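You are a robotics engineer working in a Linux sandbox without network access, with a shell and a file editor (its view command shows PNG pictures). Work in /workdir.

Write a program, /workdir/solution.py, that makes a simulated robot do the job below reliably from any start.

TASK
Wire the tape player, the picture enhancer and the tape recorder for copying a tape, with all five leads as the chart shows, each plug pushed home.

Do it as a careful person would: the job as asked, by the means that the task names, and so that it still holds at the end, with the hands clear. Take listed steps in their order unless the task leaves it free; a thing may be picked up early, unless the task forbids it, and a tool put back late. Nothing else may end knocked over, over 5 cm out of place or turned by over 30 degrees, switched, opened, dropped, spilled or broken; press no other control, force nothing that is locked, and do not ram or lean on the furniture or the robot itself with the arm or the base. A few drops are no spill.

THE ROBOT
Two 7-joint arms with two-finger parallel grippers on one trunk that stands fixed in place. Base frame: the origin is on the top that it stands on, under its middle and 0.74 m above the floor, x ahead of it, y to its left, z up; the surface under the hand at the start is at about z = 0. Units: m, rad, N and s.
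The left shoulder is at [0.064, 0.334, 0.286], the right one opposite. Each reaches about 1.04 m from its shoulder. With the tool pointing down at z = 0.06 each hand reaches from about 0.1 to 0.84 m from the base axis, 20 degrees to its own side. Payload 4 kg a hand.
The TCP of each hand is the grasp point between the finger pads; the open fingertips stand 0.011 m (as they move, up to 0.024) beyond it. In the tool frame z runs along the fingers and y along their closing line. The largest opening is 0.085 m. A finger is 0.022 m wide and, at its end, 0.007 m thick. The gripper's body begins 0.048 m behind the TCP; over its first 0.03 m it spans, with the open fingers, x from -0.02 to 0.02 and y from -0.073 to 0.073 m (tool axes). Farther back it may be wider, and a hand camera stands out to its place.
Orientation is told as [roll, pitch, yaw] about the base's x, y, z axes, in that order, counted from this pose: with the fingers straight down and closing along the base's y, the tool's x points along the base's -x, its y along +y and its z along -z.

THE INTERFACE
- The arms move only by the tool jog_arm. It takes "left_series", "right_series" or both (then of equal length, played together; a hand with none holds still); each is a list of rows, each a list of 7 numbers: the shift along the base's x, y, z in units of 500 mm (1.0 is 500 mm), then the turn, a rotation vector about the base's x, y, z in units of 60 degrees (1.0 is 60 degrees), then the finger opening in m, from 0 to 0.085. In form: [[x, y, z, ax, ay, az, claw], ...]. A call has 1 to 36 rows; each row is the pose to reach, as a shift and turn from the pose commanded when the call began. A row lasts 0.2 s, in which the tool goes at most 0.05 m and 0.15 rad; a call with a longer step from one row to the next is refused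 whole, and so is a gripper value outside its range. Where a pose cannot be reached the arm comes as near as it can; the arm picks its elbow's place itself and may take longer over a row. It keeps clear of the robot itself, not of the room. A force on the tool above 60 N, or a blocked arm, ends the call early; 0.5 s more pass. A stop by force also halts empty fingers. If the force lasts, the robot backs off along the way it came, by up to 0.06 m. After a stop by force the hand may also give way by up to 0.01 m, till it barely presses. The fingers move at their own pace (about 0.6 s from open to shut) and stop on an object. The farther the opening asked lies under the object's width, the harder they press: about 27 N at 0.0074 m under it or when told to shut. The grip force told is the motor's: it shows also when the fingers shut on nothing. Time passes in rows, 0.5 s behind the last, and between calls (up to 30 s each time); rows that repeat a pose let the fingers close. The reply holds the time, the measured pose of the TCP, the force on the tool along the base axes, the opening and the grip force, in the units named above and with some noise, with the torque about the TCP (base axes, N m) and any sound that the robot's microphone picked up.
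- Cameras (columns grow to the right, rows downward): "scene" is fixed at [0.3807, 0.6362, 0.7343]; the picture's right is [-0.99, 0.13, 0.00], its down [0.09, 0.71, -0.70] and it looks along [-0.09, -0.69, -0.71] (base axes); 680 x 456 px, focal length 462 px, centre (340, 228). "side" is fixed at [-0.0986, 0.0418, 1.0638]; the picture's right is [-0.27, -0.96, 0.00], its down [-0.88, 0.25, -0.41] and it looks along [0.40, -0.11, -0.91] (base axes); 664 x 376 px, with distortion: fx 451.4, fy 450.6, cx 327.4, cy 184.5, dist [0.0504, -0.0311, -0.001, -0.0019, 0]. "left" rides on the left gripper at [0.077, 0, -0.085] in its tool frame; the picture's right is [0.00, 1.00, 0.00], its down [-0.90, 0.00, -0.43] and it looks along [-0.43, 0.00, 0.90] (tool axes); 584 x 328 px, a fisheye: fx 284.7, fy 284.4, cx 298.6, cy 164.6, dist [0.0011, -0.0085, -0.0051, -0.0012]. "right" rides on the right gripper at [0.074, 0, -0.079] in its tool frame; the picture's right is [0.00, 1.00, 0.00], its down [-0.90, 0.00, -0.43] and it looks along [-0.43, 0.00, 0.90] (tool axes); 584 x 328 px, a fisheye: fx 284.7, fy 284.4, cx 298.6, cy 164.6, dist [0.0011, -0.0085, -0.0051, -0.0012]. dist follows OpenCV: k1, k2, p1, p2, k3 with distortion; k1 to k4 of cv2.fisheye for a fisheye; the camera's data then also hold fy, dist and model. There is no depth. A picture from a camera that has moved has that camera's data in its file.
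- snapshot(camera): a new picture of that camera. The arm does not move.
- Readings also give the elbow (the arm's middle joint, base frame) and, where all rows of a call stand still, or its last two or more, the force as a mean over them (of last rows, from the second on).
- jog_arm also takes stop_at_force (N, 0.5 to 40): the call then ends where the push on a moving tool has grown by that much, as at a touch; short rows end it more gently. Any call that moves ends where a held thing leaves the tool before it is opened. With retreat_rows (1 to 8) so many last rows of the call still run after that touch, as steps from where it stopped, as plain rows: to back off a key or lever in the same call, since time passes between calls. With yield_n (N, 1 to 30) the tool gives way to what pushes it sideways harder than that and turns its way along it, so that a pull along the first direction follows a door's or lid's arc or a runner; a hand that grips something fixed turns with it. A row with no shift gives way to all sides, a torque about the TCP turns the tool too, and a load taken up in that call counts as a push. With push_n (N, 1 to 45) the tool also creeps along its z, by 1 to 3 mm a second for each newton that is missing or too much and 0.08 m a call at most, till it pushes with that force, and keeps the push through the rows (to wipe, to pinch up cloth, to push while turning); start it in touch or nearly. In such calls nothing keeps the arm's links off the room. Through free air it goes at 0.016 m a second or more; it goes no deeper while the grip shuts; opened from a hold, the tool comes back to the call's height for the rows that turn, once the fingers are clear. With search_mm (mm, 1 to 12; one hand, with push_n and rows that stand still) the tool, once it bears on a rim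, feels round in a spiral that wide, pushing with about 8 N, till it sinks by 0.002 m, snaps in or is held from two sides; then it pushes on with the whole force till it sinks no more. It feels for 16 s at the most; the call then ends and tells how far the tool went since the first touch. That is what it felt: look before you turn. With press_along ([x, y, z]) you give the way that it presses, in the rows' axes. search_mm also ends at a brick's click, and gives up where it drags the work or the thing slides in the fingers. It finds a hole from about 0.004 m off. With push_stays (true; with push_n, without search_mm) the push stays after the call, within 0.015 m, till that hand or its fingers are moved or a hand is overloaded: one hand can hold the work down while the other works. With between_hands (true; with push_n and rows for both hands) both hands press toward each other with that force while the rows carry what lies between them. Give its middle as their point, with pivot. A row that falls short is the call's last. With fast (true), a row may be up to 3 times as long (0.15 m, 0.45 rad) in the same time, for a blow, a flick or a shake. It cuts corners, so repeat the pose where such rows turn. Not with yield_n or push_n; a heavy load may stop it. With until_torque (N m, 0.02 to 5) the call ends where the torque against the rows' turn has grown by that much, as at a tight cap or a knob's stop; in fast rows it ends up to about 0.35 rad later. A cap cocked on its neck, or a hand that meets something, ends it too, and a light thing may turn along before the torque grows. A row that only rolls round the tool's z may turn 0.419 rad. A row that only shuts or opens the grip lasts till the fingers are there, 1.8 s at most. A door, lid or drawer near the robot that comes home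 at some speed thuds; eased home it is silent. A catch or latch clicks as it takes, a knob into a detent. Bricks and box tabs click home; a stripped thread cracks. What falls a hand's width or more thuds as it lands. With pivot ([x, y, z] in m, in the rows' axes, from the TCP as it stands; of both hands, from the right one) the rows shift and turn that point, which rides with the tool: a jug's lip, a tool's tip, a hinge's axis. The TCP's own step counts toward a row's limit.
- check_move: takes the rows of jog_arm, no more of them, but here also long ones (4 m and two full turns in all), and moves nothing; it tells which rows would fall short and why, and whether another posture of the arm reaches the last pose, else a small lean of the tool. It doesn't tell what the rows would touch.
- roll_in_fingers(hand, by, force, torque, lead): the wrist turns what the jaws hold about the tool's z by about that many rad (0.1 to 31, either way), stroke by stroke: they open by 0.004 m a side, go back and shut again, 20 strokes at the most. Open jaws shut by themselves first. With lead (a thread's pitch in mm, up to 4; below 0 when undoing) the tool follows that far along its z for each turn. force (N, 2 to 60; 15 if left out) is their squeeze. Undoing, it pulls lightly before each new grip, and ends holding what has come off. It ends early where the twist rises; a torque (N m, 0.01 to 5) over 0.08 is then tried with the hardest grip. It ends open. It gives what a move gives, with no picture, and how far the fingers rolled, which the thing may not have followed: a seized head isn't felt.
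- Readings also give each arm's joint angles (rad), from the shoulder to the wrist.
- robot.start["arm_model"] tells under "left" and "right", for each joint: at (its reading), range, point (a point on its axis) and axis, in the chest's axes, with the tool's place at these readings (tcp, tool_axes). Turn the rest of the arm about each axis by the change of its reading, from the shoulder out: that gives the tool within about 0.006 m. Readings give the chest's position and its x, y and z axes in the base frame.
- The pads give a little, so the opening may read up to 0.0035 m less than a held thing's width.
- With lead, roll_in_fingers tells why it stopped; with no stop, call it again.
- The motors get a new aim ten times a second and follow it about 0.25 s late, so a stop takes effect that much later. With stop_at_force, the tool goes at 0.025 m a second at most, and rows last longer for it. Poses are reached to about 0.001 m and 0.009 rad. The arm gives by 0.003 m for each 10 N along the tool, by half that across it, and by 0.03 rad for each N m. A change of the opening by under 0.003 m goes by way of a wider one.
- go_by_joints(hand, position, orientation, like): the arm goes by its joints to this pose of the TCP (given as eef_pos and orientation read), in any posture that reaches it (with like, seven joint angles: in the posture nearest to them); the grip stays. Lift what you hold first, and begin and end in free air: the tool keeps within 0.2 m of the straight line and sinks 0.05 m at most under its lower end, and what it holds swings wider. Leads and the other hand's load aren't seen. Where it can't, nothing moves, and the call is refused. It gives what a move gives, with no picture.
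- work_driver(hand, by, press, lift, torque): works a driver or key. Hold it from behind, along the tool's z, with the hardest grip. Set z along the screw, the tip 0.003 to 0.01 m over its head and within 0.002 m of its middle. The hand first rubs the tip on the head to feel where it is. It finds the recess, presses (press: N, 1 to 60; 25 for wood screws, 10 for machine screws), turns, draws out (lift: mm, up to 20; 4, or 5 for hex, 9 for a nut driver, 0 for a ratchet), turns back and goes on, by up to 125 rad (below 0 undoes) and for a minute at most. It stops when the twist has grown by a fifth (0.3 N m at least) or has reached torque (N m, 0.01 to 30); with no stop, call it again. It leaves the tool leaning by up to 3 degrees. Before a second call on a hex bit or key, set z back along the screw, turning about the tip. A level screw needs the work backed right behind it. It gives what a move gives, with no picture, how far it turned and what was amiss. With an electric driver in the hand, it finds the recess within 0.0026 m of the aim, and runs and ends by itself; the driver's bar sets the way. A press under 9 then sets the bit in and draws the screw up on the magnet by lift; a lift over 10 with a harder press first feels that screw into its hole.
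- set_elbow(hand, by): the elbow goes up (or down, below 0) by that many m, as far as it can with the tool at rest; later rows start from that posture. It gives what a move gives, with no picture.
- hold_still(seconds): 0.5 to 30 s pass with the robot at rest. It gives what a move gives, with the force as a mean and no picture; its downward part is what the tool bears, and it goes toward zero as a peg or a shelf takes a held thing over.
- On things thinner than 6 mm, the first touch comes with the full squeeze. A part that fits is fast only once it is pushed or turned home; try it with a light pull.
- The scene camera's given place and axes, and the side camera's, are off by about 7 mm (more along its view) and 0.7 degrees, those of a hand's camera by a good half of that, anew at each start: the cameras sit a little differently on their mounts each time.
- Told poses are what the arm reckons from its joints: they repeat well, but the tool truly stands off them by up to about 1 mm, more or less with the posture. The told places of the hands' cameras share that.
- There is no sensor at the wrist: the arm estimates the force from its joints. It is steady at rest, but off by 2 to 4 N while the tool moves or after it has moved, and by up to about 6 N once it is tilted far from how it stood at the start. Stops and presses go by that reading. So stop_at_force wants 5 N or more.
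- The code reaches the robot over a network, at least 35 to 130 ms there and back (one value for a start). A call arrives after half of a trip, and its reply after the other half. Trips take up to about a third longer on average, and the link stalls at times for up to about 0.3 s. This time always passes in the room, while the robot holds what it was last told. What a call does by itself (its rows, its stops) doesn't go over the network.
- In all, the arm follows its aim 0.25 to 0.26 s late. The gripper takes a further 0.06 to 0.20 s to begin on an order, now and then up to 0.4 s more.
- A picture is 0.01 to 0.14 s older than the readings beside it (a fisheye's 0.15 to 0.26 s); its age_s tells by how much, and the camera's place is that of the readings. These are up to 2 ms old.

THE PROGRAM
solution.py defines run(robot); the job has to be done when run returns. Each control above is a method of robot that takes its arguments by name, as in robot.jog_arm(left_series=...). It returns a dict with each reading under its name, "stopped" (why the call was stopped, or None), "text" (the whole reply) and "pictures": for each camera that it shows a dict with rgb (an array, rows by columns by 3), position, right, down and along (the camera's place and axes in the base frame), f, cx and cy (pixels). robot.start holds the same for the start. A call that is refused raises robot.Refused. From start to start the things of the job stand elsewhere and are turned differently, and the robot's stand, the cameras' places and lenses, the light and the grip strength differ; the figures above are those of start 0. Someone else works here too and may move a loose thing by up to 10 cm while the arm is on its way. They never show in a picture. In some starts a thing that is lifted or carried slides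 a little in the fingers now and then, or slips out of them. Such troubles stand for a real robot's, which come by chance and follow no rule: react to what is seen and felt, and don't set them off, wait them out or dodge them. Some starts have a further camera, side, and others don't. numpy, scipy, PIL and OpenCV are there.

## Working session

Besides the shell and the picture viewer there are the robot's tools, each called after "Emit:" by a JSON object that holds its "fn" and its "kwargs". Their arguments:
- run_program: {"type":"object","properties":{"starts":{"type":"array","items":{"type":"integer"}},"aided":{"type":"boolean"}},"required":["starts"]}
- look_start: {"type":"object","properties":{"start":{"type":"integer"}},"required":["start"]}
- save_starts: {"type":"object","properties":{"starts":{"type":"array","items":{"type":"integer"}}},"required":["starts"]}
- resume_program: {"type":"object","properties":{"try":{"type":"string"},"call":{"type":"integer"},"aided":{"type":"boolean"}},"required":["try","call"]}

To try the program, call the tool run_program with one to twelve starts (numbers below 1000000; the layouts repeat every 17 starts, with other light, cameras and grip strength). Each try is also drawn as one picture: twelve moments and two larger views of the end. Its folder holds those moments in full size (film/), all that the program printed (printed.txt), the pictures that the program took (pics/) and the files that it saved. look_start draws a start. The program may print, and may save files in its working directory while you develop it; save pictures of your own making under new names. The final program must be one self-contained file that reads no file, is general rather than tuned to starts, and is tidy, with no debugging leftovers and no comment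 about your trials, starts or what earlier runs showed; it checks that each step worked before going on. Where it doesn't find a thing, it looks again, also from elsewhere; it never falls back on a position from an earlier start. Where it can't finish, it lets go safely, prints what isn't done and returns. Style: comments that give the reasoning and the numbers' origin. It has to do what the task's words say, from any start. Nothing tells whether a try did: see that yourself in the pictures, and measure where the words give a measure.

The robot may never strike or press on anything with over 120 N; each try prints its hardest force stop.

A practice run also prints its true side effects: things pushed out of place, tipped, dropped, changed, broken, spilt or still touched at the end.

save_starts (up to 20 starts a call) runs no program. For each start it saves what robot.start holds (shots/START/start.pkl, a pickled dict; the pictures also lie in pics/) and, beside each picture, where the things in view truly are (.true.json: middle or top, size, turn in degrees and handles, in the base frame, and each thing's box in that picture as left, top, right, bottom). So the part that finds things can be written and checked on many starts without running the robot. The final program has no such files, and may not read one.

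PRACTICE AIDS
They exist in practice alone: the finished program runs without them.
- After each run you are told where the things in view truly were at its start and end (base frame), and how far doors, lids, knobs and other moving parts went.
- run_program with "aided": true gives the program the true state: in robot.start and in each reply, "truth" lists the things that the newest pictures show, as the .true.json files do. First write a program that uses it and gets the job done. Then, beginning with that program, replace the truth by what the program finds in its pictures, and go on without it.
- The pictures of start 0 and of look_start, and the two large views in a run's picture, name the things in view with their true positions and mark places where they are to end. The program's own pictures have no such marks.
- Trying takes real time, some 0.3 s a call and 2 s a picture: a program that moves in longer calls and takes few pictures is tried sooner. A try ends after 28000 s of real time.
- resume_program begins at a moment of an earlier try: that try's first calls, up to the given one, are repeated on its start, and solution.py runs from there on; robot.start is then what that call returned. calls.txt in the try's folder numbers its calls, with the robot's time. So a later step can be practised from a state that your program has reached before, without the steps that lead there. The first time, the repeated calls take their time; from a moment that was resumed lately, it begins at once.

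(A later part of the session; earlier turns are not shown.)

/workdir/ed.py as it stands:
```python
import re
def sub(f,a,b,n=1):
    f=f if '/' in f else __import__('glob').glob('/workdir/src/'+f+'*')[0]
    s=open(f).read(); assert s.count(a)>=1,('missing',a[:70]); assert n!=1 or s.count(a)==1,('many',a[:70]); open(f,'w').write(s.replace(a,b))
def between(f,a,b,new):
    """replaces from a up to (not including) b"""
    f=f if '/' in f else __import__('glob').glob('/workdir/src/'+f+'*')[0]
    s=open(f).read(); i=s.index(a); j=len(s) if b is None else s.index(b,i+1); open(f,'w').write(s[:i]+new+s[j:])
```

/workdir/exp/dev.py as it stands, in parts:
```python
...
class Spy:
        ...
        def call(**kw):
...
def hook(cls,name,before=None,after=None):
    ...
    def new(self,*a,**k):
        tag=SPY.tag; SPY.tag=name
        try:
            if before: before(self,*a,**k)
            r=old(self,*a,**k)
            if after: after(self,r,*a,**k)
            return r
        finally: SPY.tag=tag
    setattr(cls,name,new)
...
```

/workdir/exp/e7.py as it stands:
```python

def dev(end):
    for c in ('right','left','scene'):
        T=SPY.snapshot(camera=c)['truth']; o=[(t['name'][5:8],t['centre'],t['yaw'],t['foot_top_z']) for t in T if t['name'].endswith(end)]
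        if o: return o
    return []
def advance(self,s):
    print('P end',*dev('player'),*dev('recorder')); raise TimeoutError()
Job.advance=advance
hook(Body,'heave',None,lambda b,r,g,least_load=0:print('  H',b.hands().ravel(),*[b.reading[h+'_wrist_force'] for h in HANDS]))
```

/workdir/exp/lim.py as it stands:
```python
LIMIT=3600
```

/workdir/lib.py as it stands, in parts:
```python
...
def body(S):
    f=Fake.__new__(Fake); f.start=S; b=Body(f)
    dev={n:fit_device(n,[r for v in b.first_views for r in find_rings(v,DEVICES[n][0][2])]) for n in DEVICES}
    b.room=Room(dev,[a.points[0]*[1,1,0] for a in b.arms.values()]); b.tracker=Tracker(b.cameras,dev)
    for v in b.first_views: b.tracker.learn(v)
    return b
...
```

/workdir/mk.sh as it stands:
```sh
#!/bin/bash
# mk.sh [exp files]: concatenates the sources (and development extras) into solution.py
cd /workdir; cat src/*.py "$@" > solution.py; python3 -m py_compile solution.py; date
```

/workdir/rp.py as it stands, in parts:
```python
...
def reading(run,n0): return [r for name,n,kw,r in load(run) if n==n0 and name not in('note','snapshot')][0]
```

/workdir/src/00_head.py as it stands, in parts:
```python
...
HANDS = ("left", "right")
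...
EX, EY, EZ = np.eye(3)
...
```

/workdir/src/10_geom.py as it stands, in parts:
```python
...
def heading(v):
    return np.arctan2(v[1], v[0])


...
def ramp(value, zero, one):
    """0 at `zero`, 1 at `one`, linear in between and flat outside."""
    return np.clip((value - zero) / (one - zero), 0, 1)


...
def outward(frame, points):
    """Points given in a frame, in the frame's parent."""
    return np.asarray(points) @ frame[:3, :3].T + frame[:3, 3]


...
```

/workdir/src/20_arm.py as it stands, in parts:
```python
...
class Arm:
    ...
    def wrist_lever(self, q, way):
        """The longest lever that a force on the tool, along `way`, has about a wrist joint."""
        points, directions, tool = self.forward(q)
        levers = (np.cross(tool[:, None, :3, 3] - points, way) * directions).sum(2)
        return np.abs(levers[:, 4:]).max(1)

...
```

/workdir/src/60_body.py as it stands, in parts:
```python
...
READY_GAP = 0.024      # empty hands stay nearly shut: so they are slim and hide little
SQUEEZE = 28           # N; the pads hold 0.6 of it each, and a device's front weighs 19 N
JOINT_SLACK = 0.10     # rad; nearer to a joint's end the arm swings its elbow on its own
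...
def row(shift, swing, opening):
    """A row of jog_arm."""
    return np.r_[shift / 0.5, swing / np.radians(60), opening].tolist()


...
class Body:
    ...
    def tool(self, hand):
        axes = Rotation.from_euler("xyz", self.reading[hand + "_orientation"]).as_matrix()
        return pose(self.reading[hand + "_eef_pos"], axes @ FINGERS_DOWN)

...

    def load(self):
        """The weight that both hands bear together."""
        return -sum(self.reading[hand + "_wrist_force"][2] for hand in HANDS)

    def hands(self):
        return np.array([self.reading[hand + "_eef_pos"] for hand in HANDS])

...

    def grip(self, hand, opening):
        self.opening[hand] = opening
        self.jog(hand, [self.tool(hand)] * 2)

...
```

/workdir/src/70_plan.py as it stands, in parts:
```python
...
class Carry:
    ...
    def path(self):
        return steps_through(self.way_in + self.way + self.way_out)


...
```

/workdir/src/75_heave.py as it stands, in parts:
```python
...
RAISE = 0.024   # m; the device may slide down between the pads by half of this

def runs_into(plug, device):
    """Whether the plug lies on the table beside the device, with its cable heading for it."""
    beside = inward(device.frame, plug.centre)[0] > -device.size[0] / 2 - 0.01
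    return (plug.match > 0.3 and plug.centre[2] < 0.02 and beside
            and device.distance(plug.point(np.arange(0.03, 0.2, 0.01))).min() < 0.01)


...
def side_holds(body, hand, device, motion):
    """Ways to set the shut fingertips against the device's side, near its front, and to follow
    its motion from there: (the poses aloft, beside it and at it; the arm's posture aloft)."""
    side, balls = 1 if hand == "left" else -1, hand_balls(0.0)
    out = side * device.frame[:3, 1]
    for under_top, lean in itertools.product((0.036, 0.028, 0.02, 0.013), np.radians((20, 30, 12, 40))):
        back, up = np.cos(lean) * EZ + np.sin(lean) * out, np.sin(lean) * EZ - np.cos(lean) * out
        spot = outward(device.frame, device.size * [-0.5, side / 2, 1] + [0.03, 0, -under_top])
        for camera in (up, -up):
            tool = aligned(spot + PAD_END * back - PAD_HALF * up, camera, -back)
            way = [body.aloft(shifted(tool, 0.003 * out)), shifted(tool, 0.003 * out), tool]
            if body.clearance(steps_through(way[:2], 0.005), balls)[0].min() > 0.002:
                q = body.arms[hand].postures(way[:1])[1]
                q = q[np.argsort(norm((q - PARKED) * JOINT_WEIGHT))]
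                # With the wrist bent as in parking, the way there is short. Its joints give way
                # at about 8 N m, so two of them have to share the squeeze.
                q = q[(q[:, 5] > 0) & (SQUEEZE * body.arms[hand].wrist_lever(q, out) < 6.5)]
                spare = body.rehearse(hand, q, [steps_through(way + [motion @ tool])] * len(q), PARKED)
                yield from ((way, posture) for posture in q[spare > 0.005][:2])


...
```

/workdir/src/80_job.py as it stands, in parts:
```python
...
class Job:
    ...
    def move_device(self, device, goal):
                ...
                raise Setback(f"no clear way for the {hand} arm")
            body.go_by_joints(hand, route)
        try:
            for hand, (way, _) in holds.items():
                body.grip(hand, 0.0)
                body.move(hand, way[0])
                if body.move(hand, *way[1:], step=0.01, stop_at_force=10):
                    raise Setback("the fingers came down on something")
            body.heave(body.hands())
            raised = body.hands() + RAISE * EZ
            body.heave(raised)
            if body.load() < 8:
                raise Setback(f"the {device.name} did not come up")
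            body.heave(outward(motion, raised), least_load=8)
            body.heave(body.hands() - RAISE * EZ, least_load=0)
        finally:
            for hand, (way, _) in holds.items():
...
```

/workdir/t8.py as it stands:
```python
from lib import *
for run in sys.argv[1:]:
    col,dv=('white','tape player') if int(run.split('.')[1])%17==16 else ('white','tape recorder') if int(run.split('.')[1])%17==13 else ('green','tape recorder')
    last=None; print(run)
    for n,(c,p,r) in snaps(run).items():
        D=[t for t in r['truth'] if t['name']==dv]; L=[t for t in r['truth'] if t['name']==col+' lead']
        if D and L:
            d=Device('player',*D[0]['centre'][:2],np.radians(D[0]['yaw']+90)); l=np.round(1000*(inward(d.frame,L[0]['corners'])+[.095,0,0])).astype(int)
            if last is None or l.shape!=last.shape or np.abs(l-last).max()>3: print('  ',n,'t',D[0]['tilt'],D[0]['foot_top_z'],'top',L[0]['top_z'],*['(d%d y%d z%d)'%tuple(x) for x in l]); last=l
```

```bash
cd /workdir && for d in runs/025_*; do echo $d; grep -E "^P |HEAVE|  H |  now|Setback|blocked" $d/log.txt | cut -c1-200; done; sed -n '/^def trace_cable/,$p' src/50_leads.py; cat src/30_view.py
```

```text
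runs/025_start0
 HEAVE #24 recorder [ 0.4136 -0.3408  0.0524] [ 0.4296 -0.3408  0.3317]
  H [ 0.3412 -0.2038  0.0599  0.3562 -0.4855  0.0586] [-5.1, 30.6, 12.3] [-1.9, -25.2, 0.0]
    #41 107.7 heave jog left [0.3424, -0.2026, 0.0741] F [-1.1, -1.2, -0.1] gap 0.0 stopped in row 5 (left hand): the arm was blocked; the commanded pose is now the measured one
  H [ 0.3424 -0.2026  0.0741  0.3554 -0.4837  0.0835] [-1.1, -1.2, -0.1] [1.0, -0.7, 0.3]
Setback: the recorder did not come up.
P end
runs/025_start16
 HEAVE #23 player [0.5138 0.2238 0.0247] [ 0.5378  0.2238 -0.1149]
  H [0.4448 0.3655 0.0578 0.4524 0.0789 0.0565] [-5.3, 27.3, 1.5] [-3.8, -28.8, 6.8]
  H [0.4457 0.3647 0.0826 0.4519 0.0789 0.0796] [4.6, 27.6, -9.7] [4.4, -27.8, -14.3]
  H [0.4907 0.3733 0.0813 0.4564 0.0895 0.0816] [-1.1, 31.2, -11.8] [-9.5, -25.0, -5.8]
  H [0.491  0.3722 0.0673 0.4557 0.0882 0.0668] [-5.1, 27.4, 10.7] [-14.8, -31.1, 7.7]
  now [ 0.5383  0.2288 -0.1396]
P end
runs/025_start17
 HEAVE #25 recorder [ 0.4127 -0.3403  0.0489] [ 0.4287 -0.3403  0.3282]
  H [ 0.3416 -0.2033  0.0601  0.3547 -0.4864  0.0581] [-6.1, 30.6, 11.4] [-5.1, -26.0, 1.0]
    #41 88.7 heave jog left [0.3422, -0.2035, 0.0746] F [-1.1, -1.1, -1.2] gap 0.0 stopped in row 5 (left hand): the arm was blocked; the commanded pose is now the measured one
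  H [ 0.3422 -0.2035  0.0746  0.3575 -0.4851  0.0819] [-1.1, -1.1, -1.2] [-1.5, 3.0, -0.5]
Setback: the recorder did not come up.
P end
runs/025_start33
 HEAVE #23 player [0.5142 0.2225 0.0243] [ 0.5382  0.2125 -0.1153]
  H [0.4455 0.3648 0.0577 0.4525 0.0785 0.0568] [-8.4, 28.2, 0.6] [-5.8, -28.1, 9.4]
  H [0.4464 0.3652 0.0831 0.4515 0.0794 0.0793] [0.4, 28.8, -12.3] [4.8, -27.5, -9.6]
  H [0.4636 0.3663 0.0826 0.4494 0.0809 0.0804] [-11.0, 32.9, -4.6] [-2.4, -25.8, -2.5]
  H [0.4644 0.3661 0.0649 0.4466 0.0802 0.0632] [-8.1, 26.2, 5.2] [-8.8, -30.9, 3.9]
  now [ 0.5254  0.2237 -0.1038]
 HEAVE #58 player [ 0.5248  0.2239 -0.1035] [ 0.5408  0.2339 -0.1035]
  H [0.4746 0.3736 0.0584 0.4452 0.0888 0.0574] [-2.3, 25.5, -1.0] [-8.9, -29.4, 12.8]
  H [0.475  0.3739 0.0845 0.444  0.0898 0.0799] [5.6, 27.1, -10.3] [1.0, -27.5, -13.1]
    #74 123.6 heave jog left [0.485, 0.3783, 0.0829] F [-0.7, -1.1, -1.2] gap 0.0 stopped in row 5 (right hand): the arm was blocked; the commanded pose is now the measured one
  H [0.485  0.3783 0.0829 0.447  0.0955 0.0807] [-0.7, -1.1, -1.2] [-0.8, 0.1, 1.2]
  H [0.4855 0.3779 0.0787 0.4483 0.0963 0.0738] [-3.4, 24.5, 13.6] [-9.9, -29.0, 18.2]
  now [ 0.5249  0.229  -0.1535]
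 HEAVE #91 player [ 0.5247  0.2292 -0.1517] [ 0.5407  0.2292 -0.0818]
  H [0.4819 0.3812 0.0575 0.4397 0.0983 0.0571] [-0.2, 25.4, -0.8] [-9.5, -30.3, 12.0]
  H [0.4828 0.381  0.0834 0.4388 0.0989 0.0796] [6.3, 27.3, -8.3] [-0.2, -28.1, -14.3]
    #108 183.3 heave jog left [0.4858, 0.3766, 0.0815] F [-2.4, -0.1, -1.4] gap 0.0 stopped in row 5 (right hand): the arm was blocked; the commanded pose is now the measured one
  H [0.4858 0.3766 0.0815 0.4618 0.0916 0.0805] [-2.4, -0.1, -1.4] [-0.2, 0.3, 0.8]
  H [0.4875 0.3762 0.0776 0.464  0.0928 0.0723] [-3.5, 26.3, 11.7] [-8.7, -29.5, 16.3]
  now [ 0.5323  0.2317 -0.1195]
 HEAVE #125 player [ 0.5321  0.2319 -0.1189] [ 0.5401  0.2319 -0.0839]
  H [0.4841 0.3826 0.0579 0.4506 0.0984 0.0574] [-1.3, 25.1, -1.0] [-9.3, -29.2, 12.6]
  H [0.4848 0.3822 0.0832 0.45   0.0987 0.0805] [6.1, 27.4, -10.0] [-0.1, -28.1, -11.6]
  H [0.4877 0.3796 0.0826 0.4653 0.0951 0.081 ] [-4.9, 23.8, -3.5] [-8.9, -30.4, -11.2]
  H [0.487  0.381  0.0631 0.466  0.096  0.062 ] [-7.3, 26.5, 5.0] [-9.9, -31.2, -4.2]
  now [ 0.5475  0.2426 -0.1468]
P end
runs/025_start34
 HEAVE #27 recorder [ 0.4133 -0.3387  0.0498] [ 0.4293 -0.3387  0.3291]
  H [ 0.3421 -0.2031  0.06    0.355  -0.4855  0.0583] [-7.2, 26.0, 9.2] [-5.6, -30.2, -0.6]
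    #44 97.0 heave jog left [0.3426, -0.2031, 0.0778] F [-0.3, 2.2, -0.4] gap 0.0 stopped in row 5 (left hand): the arm was blocked; the commanded pose is now the measured one
  H [ 0.3426 -0.2031  0.0778  0.3579 -0.4843  0.0818] [-0.3, 2.2, -0.4] [-0.5, 0.3, -0.8]
Setback: the recorder did not come up.
P end
runs/025_start51
 HEAVE #26 recorder [ 0.4126 -0.3401  0.0502] [ 0.4326 -0.3401  0.3294]
  H [ 0.3408 -0.2038  0.0599  0.3547 -0.4862  0.0587] [-6.7, 31.2, 12.4] [-4.7, -27.2, -0.3]
    #42 89.6 heave jog left [0.3412, -0.2039, 0.0717] F [-0.2, 0.9, 0.8] gap 0.0 stopped in row 5 (left hand): the arm was blocked; the commanded pose is now the measured one
  H [ 0.3412 -0.2039  0.0717  0.3571 -0.485   0.0821] [-0.2, 0.9, 0.8] [-1.0, 1.6, -0.7]
Setback: the recorder did not come up.
P end
def trace_cable(views, colour, start, room):
    """Points along a cable from the two points `start` on, up to 0.2 m, as far as it shows: in
    the air to two pictures. Many ways are followed at once, so that one gets past a crossing."""
    random = np.random.default_rng(0)
    ways, merits = start[None], np.zeros((1, 2))
    for _ in range(34):
        ways, merits = (np.repeat(a, 1500 // len(a), 0) for a in (ways, merits))
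        before = unit(ways[:, -1] - ways[:, -2])
        points = ways[:, -1] + CABLE_STEP * unit(before + 0.25 * random.normal(size=before.shape))
        floor = room.support(points) + CABLE_RADIUS
        points[:, 2] = np.maximum(points[:, 2], floor)
        shown = np.array([view.shows(points) & ~room.hides(view.eye, points) for view in views])
        like = np.where(shown, [view.like(colour, points) for view in views], 1).min(0)
        trust = np.where(shown.sum(0) >= 2, 1, 0.85 * shown.any(0) * (points[:, 2] == floor))
        bend = norm((points - ways[:, -1]) / CABLE_STEP - before)
        gain = like * trust - 0.4 - 0.8 * bend ** 2 - 0.5 * points[:, 2]
        order = np.argsort(-(merits[:, -1] + gain))
        _, distinct = np.unique(np.round(points[order] / 0.0015), axis=0, return_index=True)
        best = order[np.sort(distinct)[:50]]
        ways = np.concatenate([ways, points[:, None]], 1)[best]
        merits = np.c_[merits, merits[:, -1] + gain][best]
    return ways[0, 1:max(1, merits[0].argmax()) + 1]


class Ground:
    """What else lies on the table and on the devices round a plug."""

    CELL = 0.0015

    def __init__(self, views, plug, room):
        self.points = surface(room, plug.centre - 0.27, plug.centre + 0.27, self.CELL, CABLE_RADIUS)
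        on_table = self.points[..., 2] < 0.01
        taken, known = np.ones_like(on_table), np.zeros_like(on_table)
        for view in views:
            pixels = view.project(self.points)
            shown = (sample(view.free, pixels) > 0.5) & ~room.hides(view.eye, self.points)
            # At a lead's edges its colour and the table's mix into those of other leads.
            apart = cv2.dilate(view.maps[plug.colour], np.ones((5, 5))) < 0.6
            tops = {colour: sample(like * (apart | (like > 0.7)), pixels) for colour, like in view.maps.items()}
            # Glare is white too, but wider than a plug; so is the print on the devices.
            tops["white"] = on_table * cv2.morphologyEx(tops["white"], cv2.MORPH_TOPHAT, np.ones((13, 13)))
            del tops[plug.colour]
            taken &= (np.maximum.reduce(list(tops.values())) > 0.4) | ~shown
            known |= shown
        sockets = np.any([norm(self.points - room.socket(socket)) < RING_RADIUS + 0.002
                          for pair in CHART.values() for socket in pair], 0)
        rims = on_table != ndimage.minimum_filter(on_table, 3)
        self.free = ndimage.distance_transform_edt(~(taken | sockets | rims)) * self.CELL

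        # The other leads as balls: what is wide is as high. One that lies across the plug
        # slopes down from its top.
        leads = taken & known & ~sockets
        radii = np.clip(ndimage.distance_transform_edt(leads)[leads] * self.CELL - 0.0005, 0.0015, BARREL_RADIUS)
        centres = self.points[leads] + np.outer(np.maximum(radii - CABLE_RADIUS, 0), EZ)
        across = centres[segment_distance(centres[:, :2], *plug.point([0.002, 0.03])[:, :2]) < 0.003]
        if len(across) > 2:
            centres[:, 2] += np.maximum(0.013 - 0.3 * cKDTree(across).query(centres)[0], 0)
        self.leads = np.r_[np.c_[centres, radii], [[0, 0, -1, 0]]]
        self.tree = cKDTree(self.leads[:, :3])

    def distance(self, points):
        """Distance from the other leads."""
        distance, index = self.tree.query(points)
        return distance - self.leads[index, 3]

    def freedom(self, points):
        """How far round each point the surface is flat, empty and seen to be so."""
        cells = (points[..., :2] - self.points[0, 0, :2]) / self.CELL
        return sample(self.free.astype(np.float32), cells[..., ::-1])


# ---------------------------------------------------------------------------------------------
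# Pictures
# ---------------------------------------------------------------------------------------------

def sample(image, pixels):
    """The image's values at these (column, row) places, interpolated; 0 outside."""
    flat = np.asarray(pixels, np.float32).reshape(-1, 2)
    width = 1024   # cv2.remap takes no long lists, so they are folded
    grid = np.zeros((len(flat) // width + 1, width, 2), np.float32)
    grid.reshape(-1, 2)[:len(flat)] = flat
    values = cv2.remap(image, grid, None, cv2.INTER_LINEAR).reshape(-1, *image.shape[2:])
    return values[:len(flat)].reshape(np.shape(pixels)[:-1] + image.shape[2:])


def likeness(rgb):
    """How much balanced colours look like each lead: about 1 on it, about 0 on the brown table,
    whose red exceeds its green by as much as its green exceeds its blue."""
    r, g, b = np.moveaxis(rgb, -1, 0)
    most, least = np.maximum(np.maximum(r, g), b), np.minimum(np.minimum(r, g), b)
    full = 0.55 * (most + 25)   # the 25 keeps the grain of dark parts from counting as colour
    maps = {"yellow": (g - b - np.maximum(0.5 * (r - g), 2 * (g - r))) / full - 0.2,
            "red": (r - g - np.abs(g - b)) / full,
            "green": (g - r - 2 * np.maximum(b - g, 0)) / full + 0.1,
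            "blue": (b - np.maximum(r, g)) / full + 0.1,
            "white": np.sqrt(np.maximum(2 * least - most + 25, 0) / 130) - 0.4}
    return {colour: np.maximum(value, 0) for colour, value in maps.items()}


class Camera:
    """What is learnt about a hand's camera: how it really sits on its mount, and what white
    looks like in it (the room's light is warm)."""

    def __init__(self, name):
        self.name = name
        self.correction = np.eye(4)
        self.whites = [np.array([1.06, 1.0, 0.88])]


class View:
    """A picture from a hand's fisheye, with what of the robot (balls) stands in its way."""

    def __init__(self, picture, camera, balls):
        self.camera = camera
        self.white = np.median(camera.whites, 0)
        self.rgb = (picture["rgb"] / self.white).astype(np.float32)
        self.maps = likeness(cv2.GaussianBlur(self.rgb, (0, 0), 0.6))
        axes = np.c_[picture["right"], picture["down"], picture["along"]]
        self.told = pose(picture["position"], turn(rotvec(axes)))
        self.focal = np.array([picture["f"], picture["fy"]])
        self.centre = np.array([picture["cx"], picture["cy"]])
        self.dist = picture["dist"]
        # Beyond about 1 rad from its axis the lens shows black.
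        self.free = np.zeros(self.rgb.shape[:2], np.float32)
        cv2.circle(self.free, self.centre.astype(int).tolist(), int(self.focal[0]), 1, -1)
        self.free[:3] = self.free[-3:] = 0
        for ball in balls:
            offset = inward(self.frame, ball[:3])
            if norm(offset) > 1.2 * ball[3] and offset[2] > 0.25 * norm(offset):
                size = 1.1 * self.focal[0] * np.arcsin(ball[3] / norm(offset))
                cv2.circle(self.free, self.project(ball[:3]).astype(int).tolist(), int(size), 0, -1)

    @property
    def frame(self):
        return self.told @ self.camera.correction

    @property
    def eye(self):
        return self.frame[:3, 3]

    def project(self, points):
        x, y, z = np.moveaxis(inward(self.frame, points), -1, 0)
        radius = np.sqrt(x * x + y * y) + 1e-12
        angle = np.minimum(np.arctan2(radius, z), 1.4)
        scale = angle * np.polyval([*self.dist[::-1], 1], angle ** 2) / radius
        return np.stack([x * scale, y * scale], -1) * self.focal + self.centre

    def colour_at(self, points):
        return sample(self.rgb, self.project(points))

    def like(self, colour, points):
        return sample(self.maps[colour], self.project(points))

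    def shows(self, points):
        return sample(self.free, self.project(points)) > 0.5
```

```bash
cd /workdir && cat > /tmp/e.py <<'E'
from ed import *
between('60','    def load(self','    def grip(self','''    def squeeze(self, shifts, spins):
        """Both hands press on what is between them while they go through these rows."""
        series = {hand + "_series": [row(shift, spin * EZ, 0.0) for shift, spin in zip(shifts[hand], spins)]
                  for hand in HANDS}
        self.reading = self.call("jog_arm", **series, between_hands=True, push_n=SQUEEZE)

    def heave(self, motion):
        """Raises what is between the hands, takes it through the motion and sets it down."""
        self.squeeze(dict.fromkeys(HANDS, np.zeros((6, 3))), np.zeros(6))
        rows = np.arange(1, 37)
        up, on = ramp(rows, 0, 8) - ramp(rows, 28, 36), ramp(rows, 9, 27)
        shifts = {}
        for hand in HANDS:
            # An arm gives by 0.7 mm for each newton, from what it bears now to its 10 N share.
            # Both have to rise alike, or the higher hand gets all the load and slips.
            give = 0.0007 * np.clip(self.reading[hand + "_wrist_force"][2] + 10, 5, 25)
            here = self.tool(hand)[:3, 3]
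            shifts[hand] = np.outer(up, (RAISE + give) * EZ) + np.outer(on, outward(motion, here) - here)
        self.squeeze(shifts, on * heading(motion[:3, 0]))

''')
between('80','            body.heave(body.hands())','        finally:','''            body.heave(motion)
''')
between('75','RAISE = ','def runs_into','')
sub('60',"SQUEEZE = 28 ","RAISE = 0.022          # of a device's front\nSQUEEZE = 25 ")
sub('75','''Its joints give way
                # at about 8 N m, so two of them have to share the squeeze.
                q = q[(q[:, 5] > 0) & (SQUEEZE * body.arms[hand].wrist_lever(q, out) < 6.5)]''','''It is stiffer where
                # two of its joints share the squeeze.
                q = q[(q[:, 5] > 0) & (body.arms[hand].wrist_lever(q, out) < 0.24)]''')
E
python3 -c "
import sys; sys.path.insert(0,'/workdir'); exec(open('/tmp/e.py').read())"
sed -i "s/^hook(Body,'heave'.*/hook(Body,'squeeze',None,lambda b,r,g,s:print('  H',*[b.reading[h+k] for h in HANDS for k in ('_eef_pos','_wrist_force')]))/" exp/e7.py
./mk.sh exp/dev.py exp/lim.py exp/e7.py
```

```text
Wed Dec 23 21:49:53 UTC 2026
```

Emit:
{"fn": "run_program", "kwargs": {"starts": [0,17,34,33], "aided": true}}

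```text
start 0: the program ran to its end; ended at 139 s after 59 calls; force stops 0; side effects: none; picture: runs/026_start0/film.png
truly, at the start (base frame, m): yellow lead middle [0.275, 0.15, 0.002]; yellow plug middle [0.28, 0.322, 0.007], turned 2.0 degrees; yellow plug middle [0.271, -0.022, 0.007], turned 3.0 degrees; green lead middle [0.323, -0.346, 0.002]; green plug middle [0.272, -0.182, 0.007], turned -168.0 degrees; green plug middle [0.374, -0.51, 0.007], turned 22.0 degrees; white lead middle [0.183, -0.064, 0.002]; white plug middle [0.169, 0.261, 0.006], turned -179.0 degrees; white plug middle [0.196, -0.389, 0.006], turned -7.0 degrees; red lead middle [0.197, -0.066, 0.003]; red plug middle [0.224, 0.264, 0.007], turned 58.0 degrees; red plug middle [0.165, -0.395, 0.007], turned -7.0 degrees; blue lead middle [0.15, -0.168, 0.003]; blue plug middle [0.09, 0.23, 0.006], turned 8.0 degrees; blue plug middle [0.204, -0.567, 0.006], turned -173.0 degrees; wiring chart middle [0.578, -0.094, 0.186], turned -88.0 degrees
truly, at the end (base frame, m): yellow lead middle [0.275, 0.15, 0.002]; yellow plug middle [0.28, 0.322, 0.007], turned 2.0 degrees; yellow plug middle [0.271, -0.022, 0.007], turned 3.0 degrees; green lead middle [0.321, -0.346, 0.002]; green plug middle [0.271, -0.182, 0.007], turned 19.0 degrees; green plug middle [0.373, -0.51, 0.006], turned -163.0 degrees; white lead middle [0.183, -0.064, 0.002]; white plug middle [0.169, 0.261, 0.006], turned -179.0 degrees; white plug middle [0.196, -0.389, 0.006], turned -7.0 degrees; red lead middle [0.197, -0.066, 0.003]; red plug middle [0.224, 0.264, 0.007], turned 58.0 degrees; red plug middle [0.165, -0.395, 0.007], turned -7.0 degrees; blue lead middle [0.15, -0.168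, 0.003]; blue plug middle [0.09, 0.23, 0.006], turned 8.0 degrees; blue plug middle [0.204, -0.567, 0.006], turned -173.0 degrees; tape recorder middle [0.427, -0.343, 0.038], turned -74.0 degrees
ile "solution.py", line 2186, in advance
    print('P end',*dev('player'),*dev('recorder')); raise TimeoutError()
                                                    ^^^^^^^^^^^^^^^^^^^^
TimeoutError

seated 0 tries [1, 0, 0, 0, 0, 0, 0, 0, 0, 0] wall 232

start 17: the program ran to its end; ended at 110 s after 58 calls; force stops 0; side effects: none; picture: runs/026_start17/film.png
truly, at the start (base frame, m): yellow lead middle [0.275, 0.15, 0.002]; yellow plug middle [0.28, 0.322, 0.007], turned 2.0 degrees; yellow plug middle [0.271, -0.022, 0.007], turned 3.0 degrees; green lead middle [0.323, -0.346, 0.002]; green plug middle [0.272, -0.182, 0.007], turned -168.0 degrees; green plug middle [0.374, -0.51, 0.007], turned 22.0 degrees; white lead middle [0.183, -0.064, 0.002]; white plug middle [0.169, 0.261, 0.006], turned -179.0 degrees; white plug middle [0.196, -0.389, 0.006], turned -7.0 degrees; red lead middle [0.197, -0.066, 0.003]; red plug middle [0.224, 0.264, 0.007], turned 58.0 degrees; red plug middle [0.165, -0.395, 0.007], turned -7.0 degrees; blue lead middle [0.15, -0.168, 0.003]; blue plug middle [0.09, 0.23, 0.006], turned 8.0 degrees; blue plug middle [0.204, -0.567, 0.006], turned -173.0 degrees; wiring chart middle [0.578, -0.094, 0.186], turned -88.0 degrees
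truly, at the end (base frame, m): yellow lead middle [0.275, 0.15, 0.002]; yellow plug middle [0.28, 0.322, 0.007], turned 2.0 degrees; yellow plug middle [0.271, -0.022, 0.007], turned 3.0 degrees; green lead middle [0.321, -0.346, 0.002]; green plug middle [0.271, -0.182, 0.007], turned 19.0 degrees; green plug middle [0.372, -0.51, 0.006], turned -162.0 degrees; white lead middle [0.183, -0.064, 0.002]; white plug middle [0.169, 0.261, 0.006], turned -179.0 degrees; white plug middle [0.196, -0.389, 0.006], turned -7.0 degrees; red lead middle [0.197, -0.066, 0.003]; red plug middle [0.224, 0.264, 0.007], turned 58.0 degrees; red plug middle [0.165, -0.395, 0.007], turned -7.0 degrees; blue lead middle [0.15, -0.168, 0.003]; blue plug middle [0.09, 0.23, 0.006], turned 8.0 degrees; blue plug middle [0.204, -0.567, 0.006], turned -173.0 degrees; picture enhancer middle [0.376, -0.113, 0.03], turned -89.0 degrees
ile "solution.py", line 2186, in advance
    print('P end',*dev('player'),*dev('recorder')); raise TimeoutError()
                                                    ^^^^^^^^^^^^^^^^^^^^
TimeoutError

seated 0 tries [1, 0, 0, 0, 0, 0, 0, 0, 0, 0] wall 204

start 34: the program ran to its end; ended at 369 s after 166 calls; force stops 0; side effects: none; picture: runs/026_start34/film.png
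truly, at the start (base frame, m): yellow lead middle [0.275, 0.15, 0.002]; yellow plug middle [0.28, 0.322, 0.007], turned 2.0 degrees; yellow plug middle [0.271, -0.022, 0.007], turned 3.0 degrees; green lead middle [0.323, -0.346, 0.002]; green plug middle [0.272, -0.182, 0.007], turned -168.0 degrees; green plug middle [0.374, -0.51, 0.007], turned 22.0 degrees; white lead middle [0.183, -0.064, 0.002]; white plug middle [0.169, 0.261, 0.006], turned -179.0 degrees; white plug middle [0.196, -0.389, 0.006], turned -7.0 degrees; red lead middle [0.197, -0.066, 0.003]; red plug middle [0.224, 0.264, 0.007], turned 58.0 degrees; red plug middle [0.165, -0.395, 0.007], turned -7.0 degrees; blue lead middle [0.15, -0.168, 0.003]; blue plug middle [0.09, 0.23, 0.006], turned 8.0 degrees; blue plug middle [0.204, -0.567, 0.006], turned -173.0 degrees; wiring chart middle [0.578, -0.094, 0.186], turned -88.0 degrees
truly, at the end (base frame, m): yellow lead middle [0.275, 0.15, 0.002]; yellow plug middle [0.28, 0.322, 0.007], turned 2.0 degrees; yellow plug middle [0.271, -0.022, 0.007], turned 3.0 degrees; green lead middle [0.347, -0.371, 0.002]; green plug middle [0.28, -0.212, 0.007], turned -161.0 degrees; green plug middle [0.428, -0.522, 0.007], turned 35.0 degrees; white lead middle [0.183, -0.064, 0.002]; white plug middle [0.169, 0.261, 0.006], turned -179.0 degrees; white plug middle [0.196, -0.389, 0.006], turned -7.0 degrees; red lead middle [0.197, -0.066, 0.003]; red plug middle [0.224, 0.264, 0.007], turned 58.0 degrees; red plug middle [0.165, -0.395, 0.007], turned -7.0 degrees; blue lead middle [0.15, -0.168, 0.003]; blue plug middle [0.09, 0.23, 0.006], turned 8.0 degrees; blue plug middle [0.204, -0.567, 0.006], turned -173.0 degrees; tape recorder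 middle [0.435, -0.355, 0.039], turned -65.0 degrees
ile "solution.py", line 2186, in advance
    print('P end',*dev('player'),*dev('recorder')); raise TimeoutError()
                                                    ^^^^^^^^^^^^^^^^^^^^
TimeoutError

seated 0 tries [1, 0, 0, 0, 0, 0, 0, 0, 0, 0] wall 646

start 33: the program ran to its end; ended at 83 s after 54 calls; force stops 0; side effects: none; picture: runs/026_start33/film.png
truly, at the start (base frame, m): yellow lead middle [0.362, 0.202, 0.002]; yellow plug middle [0.372, 0.374, 0.007], turned 0.0 degrees; yellow plug middle [0.353, 0.031, 0.007], turned 2.0 degrees; green lead middle [0.36, -0.263, 0.002]; green plug middle [0.376, -0.092, 0.007], turned 0.0 degrees; green plug middle [0.344, -0.434, 0.007], turned -2.0 degrees; white lead middle [0.421, 0.119, 0.002]; white plug middle [0.448, 0.449, 0.007], turned 174.0 degrees; white plug middle [0.394, -0.211, 0.006], turned -3.0 degrees; red lead middle [0.249, 0.045, 0.002]; red plug middle [0.296, 0.372, 0.006], turned -11.0 degrees; red plug middle [0.192, -0.278, 0.007], turned 173.0 degrees; blue lead middle [0.238, -0.08, 0.003]; blue plug middle [0.219, 0.312, 0.007], turned 160.0 degrees; blue plug middle [0.299, -0.472, 0.006], turned 6.0 degrees; tape player middle [0.512, 0.223, 0.038], turned -89.0 degrees
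truly, at the end (base frame, m): yellow lead middle [0.362, 0.202, 0.002]; yellow plug middle [0.372, 0.374, 0.007], turned 0.0 degrees; yellow plug middle [0.353, 0.031, 0.007], turned 2.0 degrees; green lead middle [0.36, -0.263, 0.002]; green plug middle [0.376, -0.092, 0.007], turned 0.0 degrees; green plug middle [0.344, -0.434, 0.007], turned -2.0 degrees; white lead middle [0.421, 0.119, 0.002]; white plug middle [0.448, 0.449, 0.007], turned 19.0 degrees; white plug middle [0.393, -0.211, 0.007], turned -1.0 degrees; red lead middle [0.249, 0.045, 0.002]; red plug middle [0.296, 0.372, 0.006], turned -11.0 degrees; red plug middle [0.192, -0.278, 0.007], turned 173.0 degrees; blue lead middle [0.238, -0.08, 0.003]; blue plug middle [0.219, 0.312, 0.007], turned 160.0 degrees; picture enhancer middle [0.473, -0.018, 0.031], turned -92.0 degrees; tape player middle [0.536, 0.22, 0.038], turned -98.0 degrees
ile "solution.py", line 2186, in advance
    print('P end',*dev('player'),*dev('recorder')); raise TimeoutError()
                                                    ^^^^^^^^^^^^^^^^^^^^
TimeoutError

seated 0 tries [1, 0, 0, 0, 0, 0, 0, 0, 0, 0] wall 167
```

```bash
cd /workdir && ./mk.sh; for d in runs/026_*; do echo $d; grep -E "^P |HEAVE|  H |  now|Setback|blocked" $d/log.txt | cut -c1-200; python3 t8.py 26.${d##*start} | tail -1; done
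```

```text
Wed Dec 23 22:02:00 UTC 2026
runs/026_start0
 HEAVE #24 recorder [ 0.4134 -0.3413  0.0523] [ 0.4294 -0.3413  0.3315]
  H [0.341, -0.2035, 0.0598] [-6.8, 28.7, 11.0] [0.3559, -0.4857, 0.0586] [-1.1, -21.6, 0.3]
  H [0.3215, -0.2346, 0.0657] [-5.2, 25.3, 16.4] [0.4187, -0.5005, 0.0673] [2.5, -26.5, 15.0]
  now [ 0.4305 -0.3437  0.2729]
P end ('rec', [0.427, -0.343, 0.038], -74.0, [0.0, 0.075])
   48 t 0 [0.0, 0.075] top 0.007 (d-9 y177 z7) (d-4 y-124 z6) (d-4 y-124 z6) (d-9 y177 z7)
runs/026_start17
 HEAVE #25 recorder [ 0.4126 -0.3405  0.0485] [ 0.4286 -0.3405  0.3278]
  H [0.3408, -0.2035, 0.0599] [-6.6, 27.7, 10.8] [0.3544, -0.4866, 0.0585] [-5.1, -23.9, 0.4]
  H [0.3206, -0.2325, 0.064] [-7.0, 24.9, 17.9] [0.4181, -0.4992, 0.0667] [2.7, -25.1, 12.0]
  now [ 0.4288 -0.3415  0.2571]
P end
   19 t 1 [0.0, 0.077] top 0.006 (d-30 y145 z6) (d44 y-147 z6) (d44 y-147 z6) (d-30 y145 z6)
runs/026_start33
 HEAVE #23 player [0.5138 0.2225 0.0247] [ 0.5378  0.2125 -0.1149]
  H [0.4453, 0.3649, 0.057] [-7.1, 25.5, -1.0] [0.4526, 0.0784, 0.057] [-5.0, -23.7, 9.0]
  H [0.4908, 0.3645, 0.0612] [-6.8, 26.9, 7.7] [0.4524, 0.0809, 0.06] [-12.7, -27.3, 14.8]
  now [ 0.5375  0.218  -0.1425]
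P end ('pla', [0.536, 0.22, 0.038], -98.0, [0.0, 0.075])
   51 t 0 [0.0, 0.075] top 0.007 (d12 y-426 z7) (d12 y-426 z7) (d-23 y193 z7) (d-23 y193 z7)
runs/026_start34
 HEAVE #27 recorder [ 0.4136 -0.3386  0.0505] [ 0.4296 -0.3386  0.3298]
  H [0.3419, -0.203, 0.06] [-7.5, 24.9, 8.4] [0.3563, -0.4858, 0.0577] [-4.1, -27.0, -0.2]
  H [0.3244, -0.2275, 0.0632] [-4.5, 27.0, 12.3] [0.4202, -0.4954, 0.0659] [3.4, -22.9, 11.6]
  now [ 0.4286 -0.3414  0.2281]
 HEAVE #64 recorder [ 0.4281 -0.3417  0.2275] [ 0.4321 -0.3417  0.4369]
  H [0.3326, -0.2185, 0.0568] [-9.6, 26.8, 6.8] [0.3969, -0.4966, 0.0584] [2.3, -22.1, -0.1]
  H [0.3155, -0.2394, 0.0609] [-7.4, 30.3, 15.0] [0.4371, -0.4995, 0.066] [5.5, -19.8, 10.7]
  now [ 0.4357 -0.3439  0.3215]
 HEAVE #101 recorder [ 0.4352 -0.344   0.3208] [ 0.4352 -0.344   0.4604]
  H [0.329, -0.2301, 0.0576] [-9.8, 26.0, 9.4] [0.4196, -0.501, 0.0586] [7.2, -19.9, -1.0]
  H [0.318, -0.2433, 0.0621] [-8.4, 34.2, 17.4] [0.4423, -0.5018, 0.0663] [6.2, -18.7, 11.5]
  now [ 0.4384 -0.3454  0.358 ]
 HEAVE #131 recorder [ 0.438  -0.3455  0.3588] [ 0.438  -0.3555  0.4635]
  H [0.3271, -0.2353, 0.0578] [-11.0, 26.5, 8.0] [0.4277, -0.5026, 0.0583] [8.3, -20.0, 0.3]
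  H [0.3156, -0.254, 0.0621] [-12.2, 35.7, 16.3] [0.445, -0.5092, 0.064] [6.0, -13.8, 7.4]
  now [ 0.4384 -0.3527  0.4298]
P end ('rec', [0.435, -0.355, 0.039], -65.0, [0.0, 0.078])
   151 t 1 [0.0, 0.078] top 0.007 (d12 y173 z7) (d16 y-127 z6) (d16 y-127 z6) (d12 y173 z7)
```

```bash
cd /workdir; ls; wc -l src/*.py; cat mk.sh; ls runs | tail -20
```

```text
__pycache__
c1.py
c2.py
c3.py
c4.py
ed.py
ev.py
exp
h1.py
k0.py
k1.py
k2.py
k3.py
k4.py
k5.py
k6.py
k7.py
k8.py
lg.sh
lib.py
mk.sh
mock.py
mont.py
old
p1.py
p2.py
pics
pl.py
pp.sh
rp.py
runs
seg.sh
shots
show.py
sm.py
solution.py
src
start0
t1.py
t2.py
t3.py
t4.py
t5.py
t6.py
t7.py
t8.py
t9.py
tl.sh
tmp
vis.py
    49 src/00_head.py
   101 src/10_geom.py
   132 src/20_arm.py
    86 src/30_view.py
   222 src/40_sockets.py
   234 src/50_leads.py
   422 src/60_body.py
   348 src/70_plan.py
    61 src/75_heave.py
   458 src/80_job.py
  2113 total
#!/bin/bash
# mk.sh [exp files]: concatenates the sources (and development extras) into solution.py
cd /workdir; cat src/*.py "$@" > solution.py; python3 -m py_compile solution.py; date
019_start33
019_start34
019_start37
019_start47
019_start50
020_start0
021_start0
022_start0
023_start0
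024_start0
025_start0
025_start16
025_start17
025_start33
025_start34
025_start51
026_start0
026_start17
026_start33
026_start34
```

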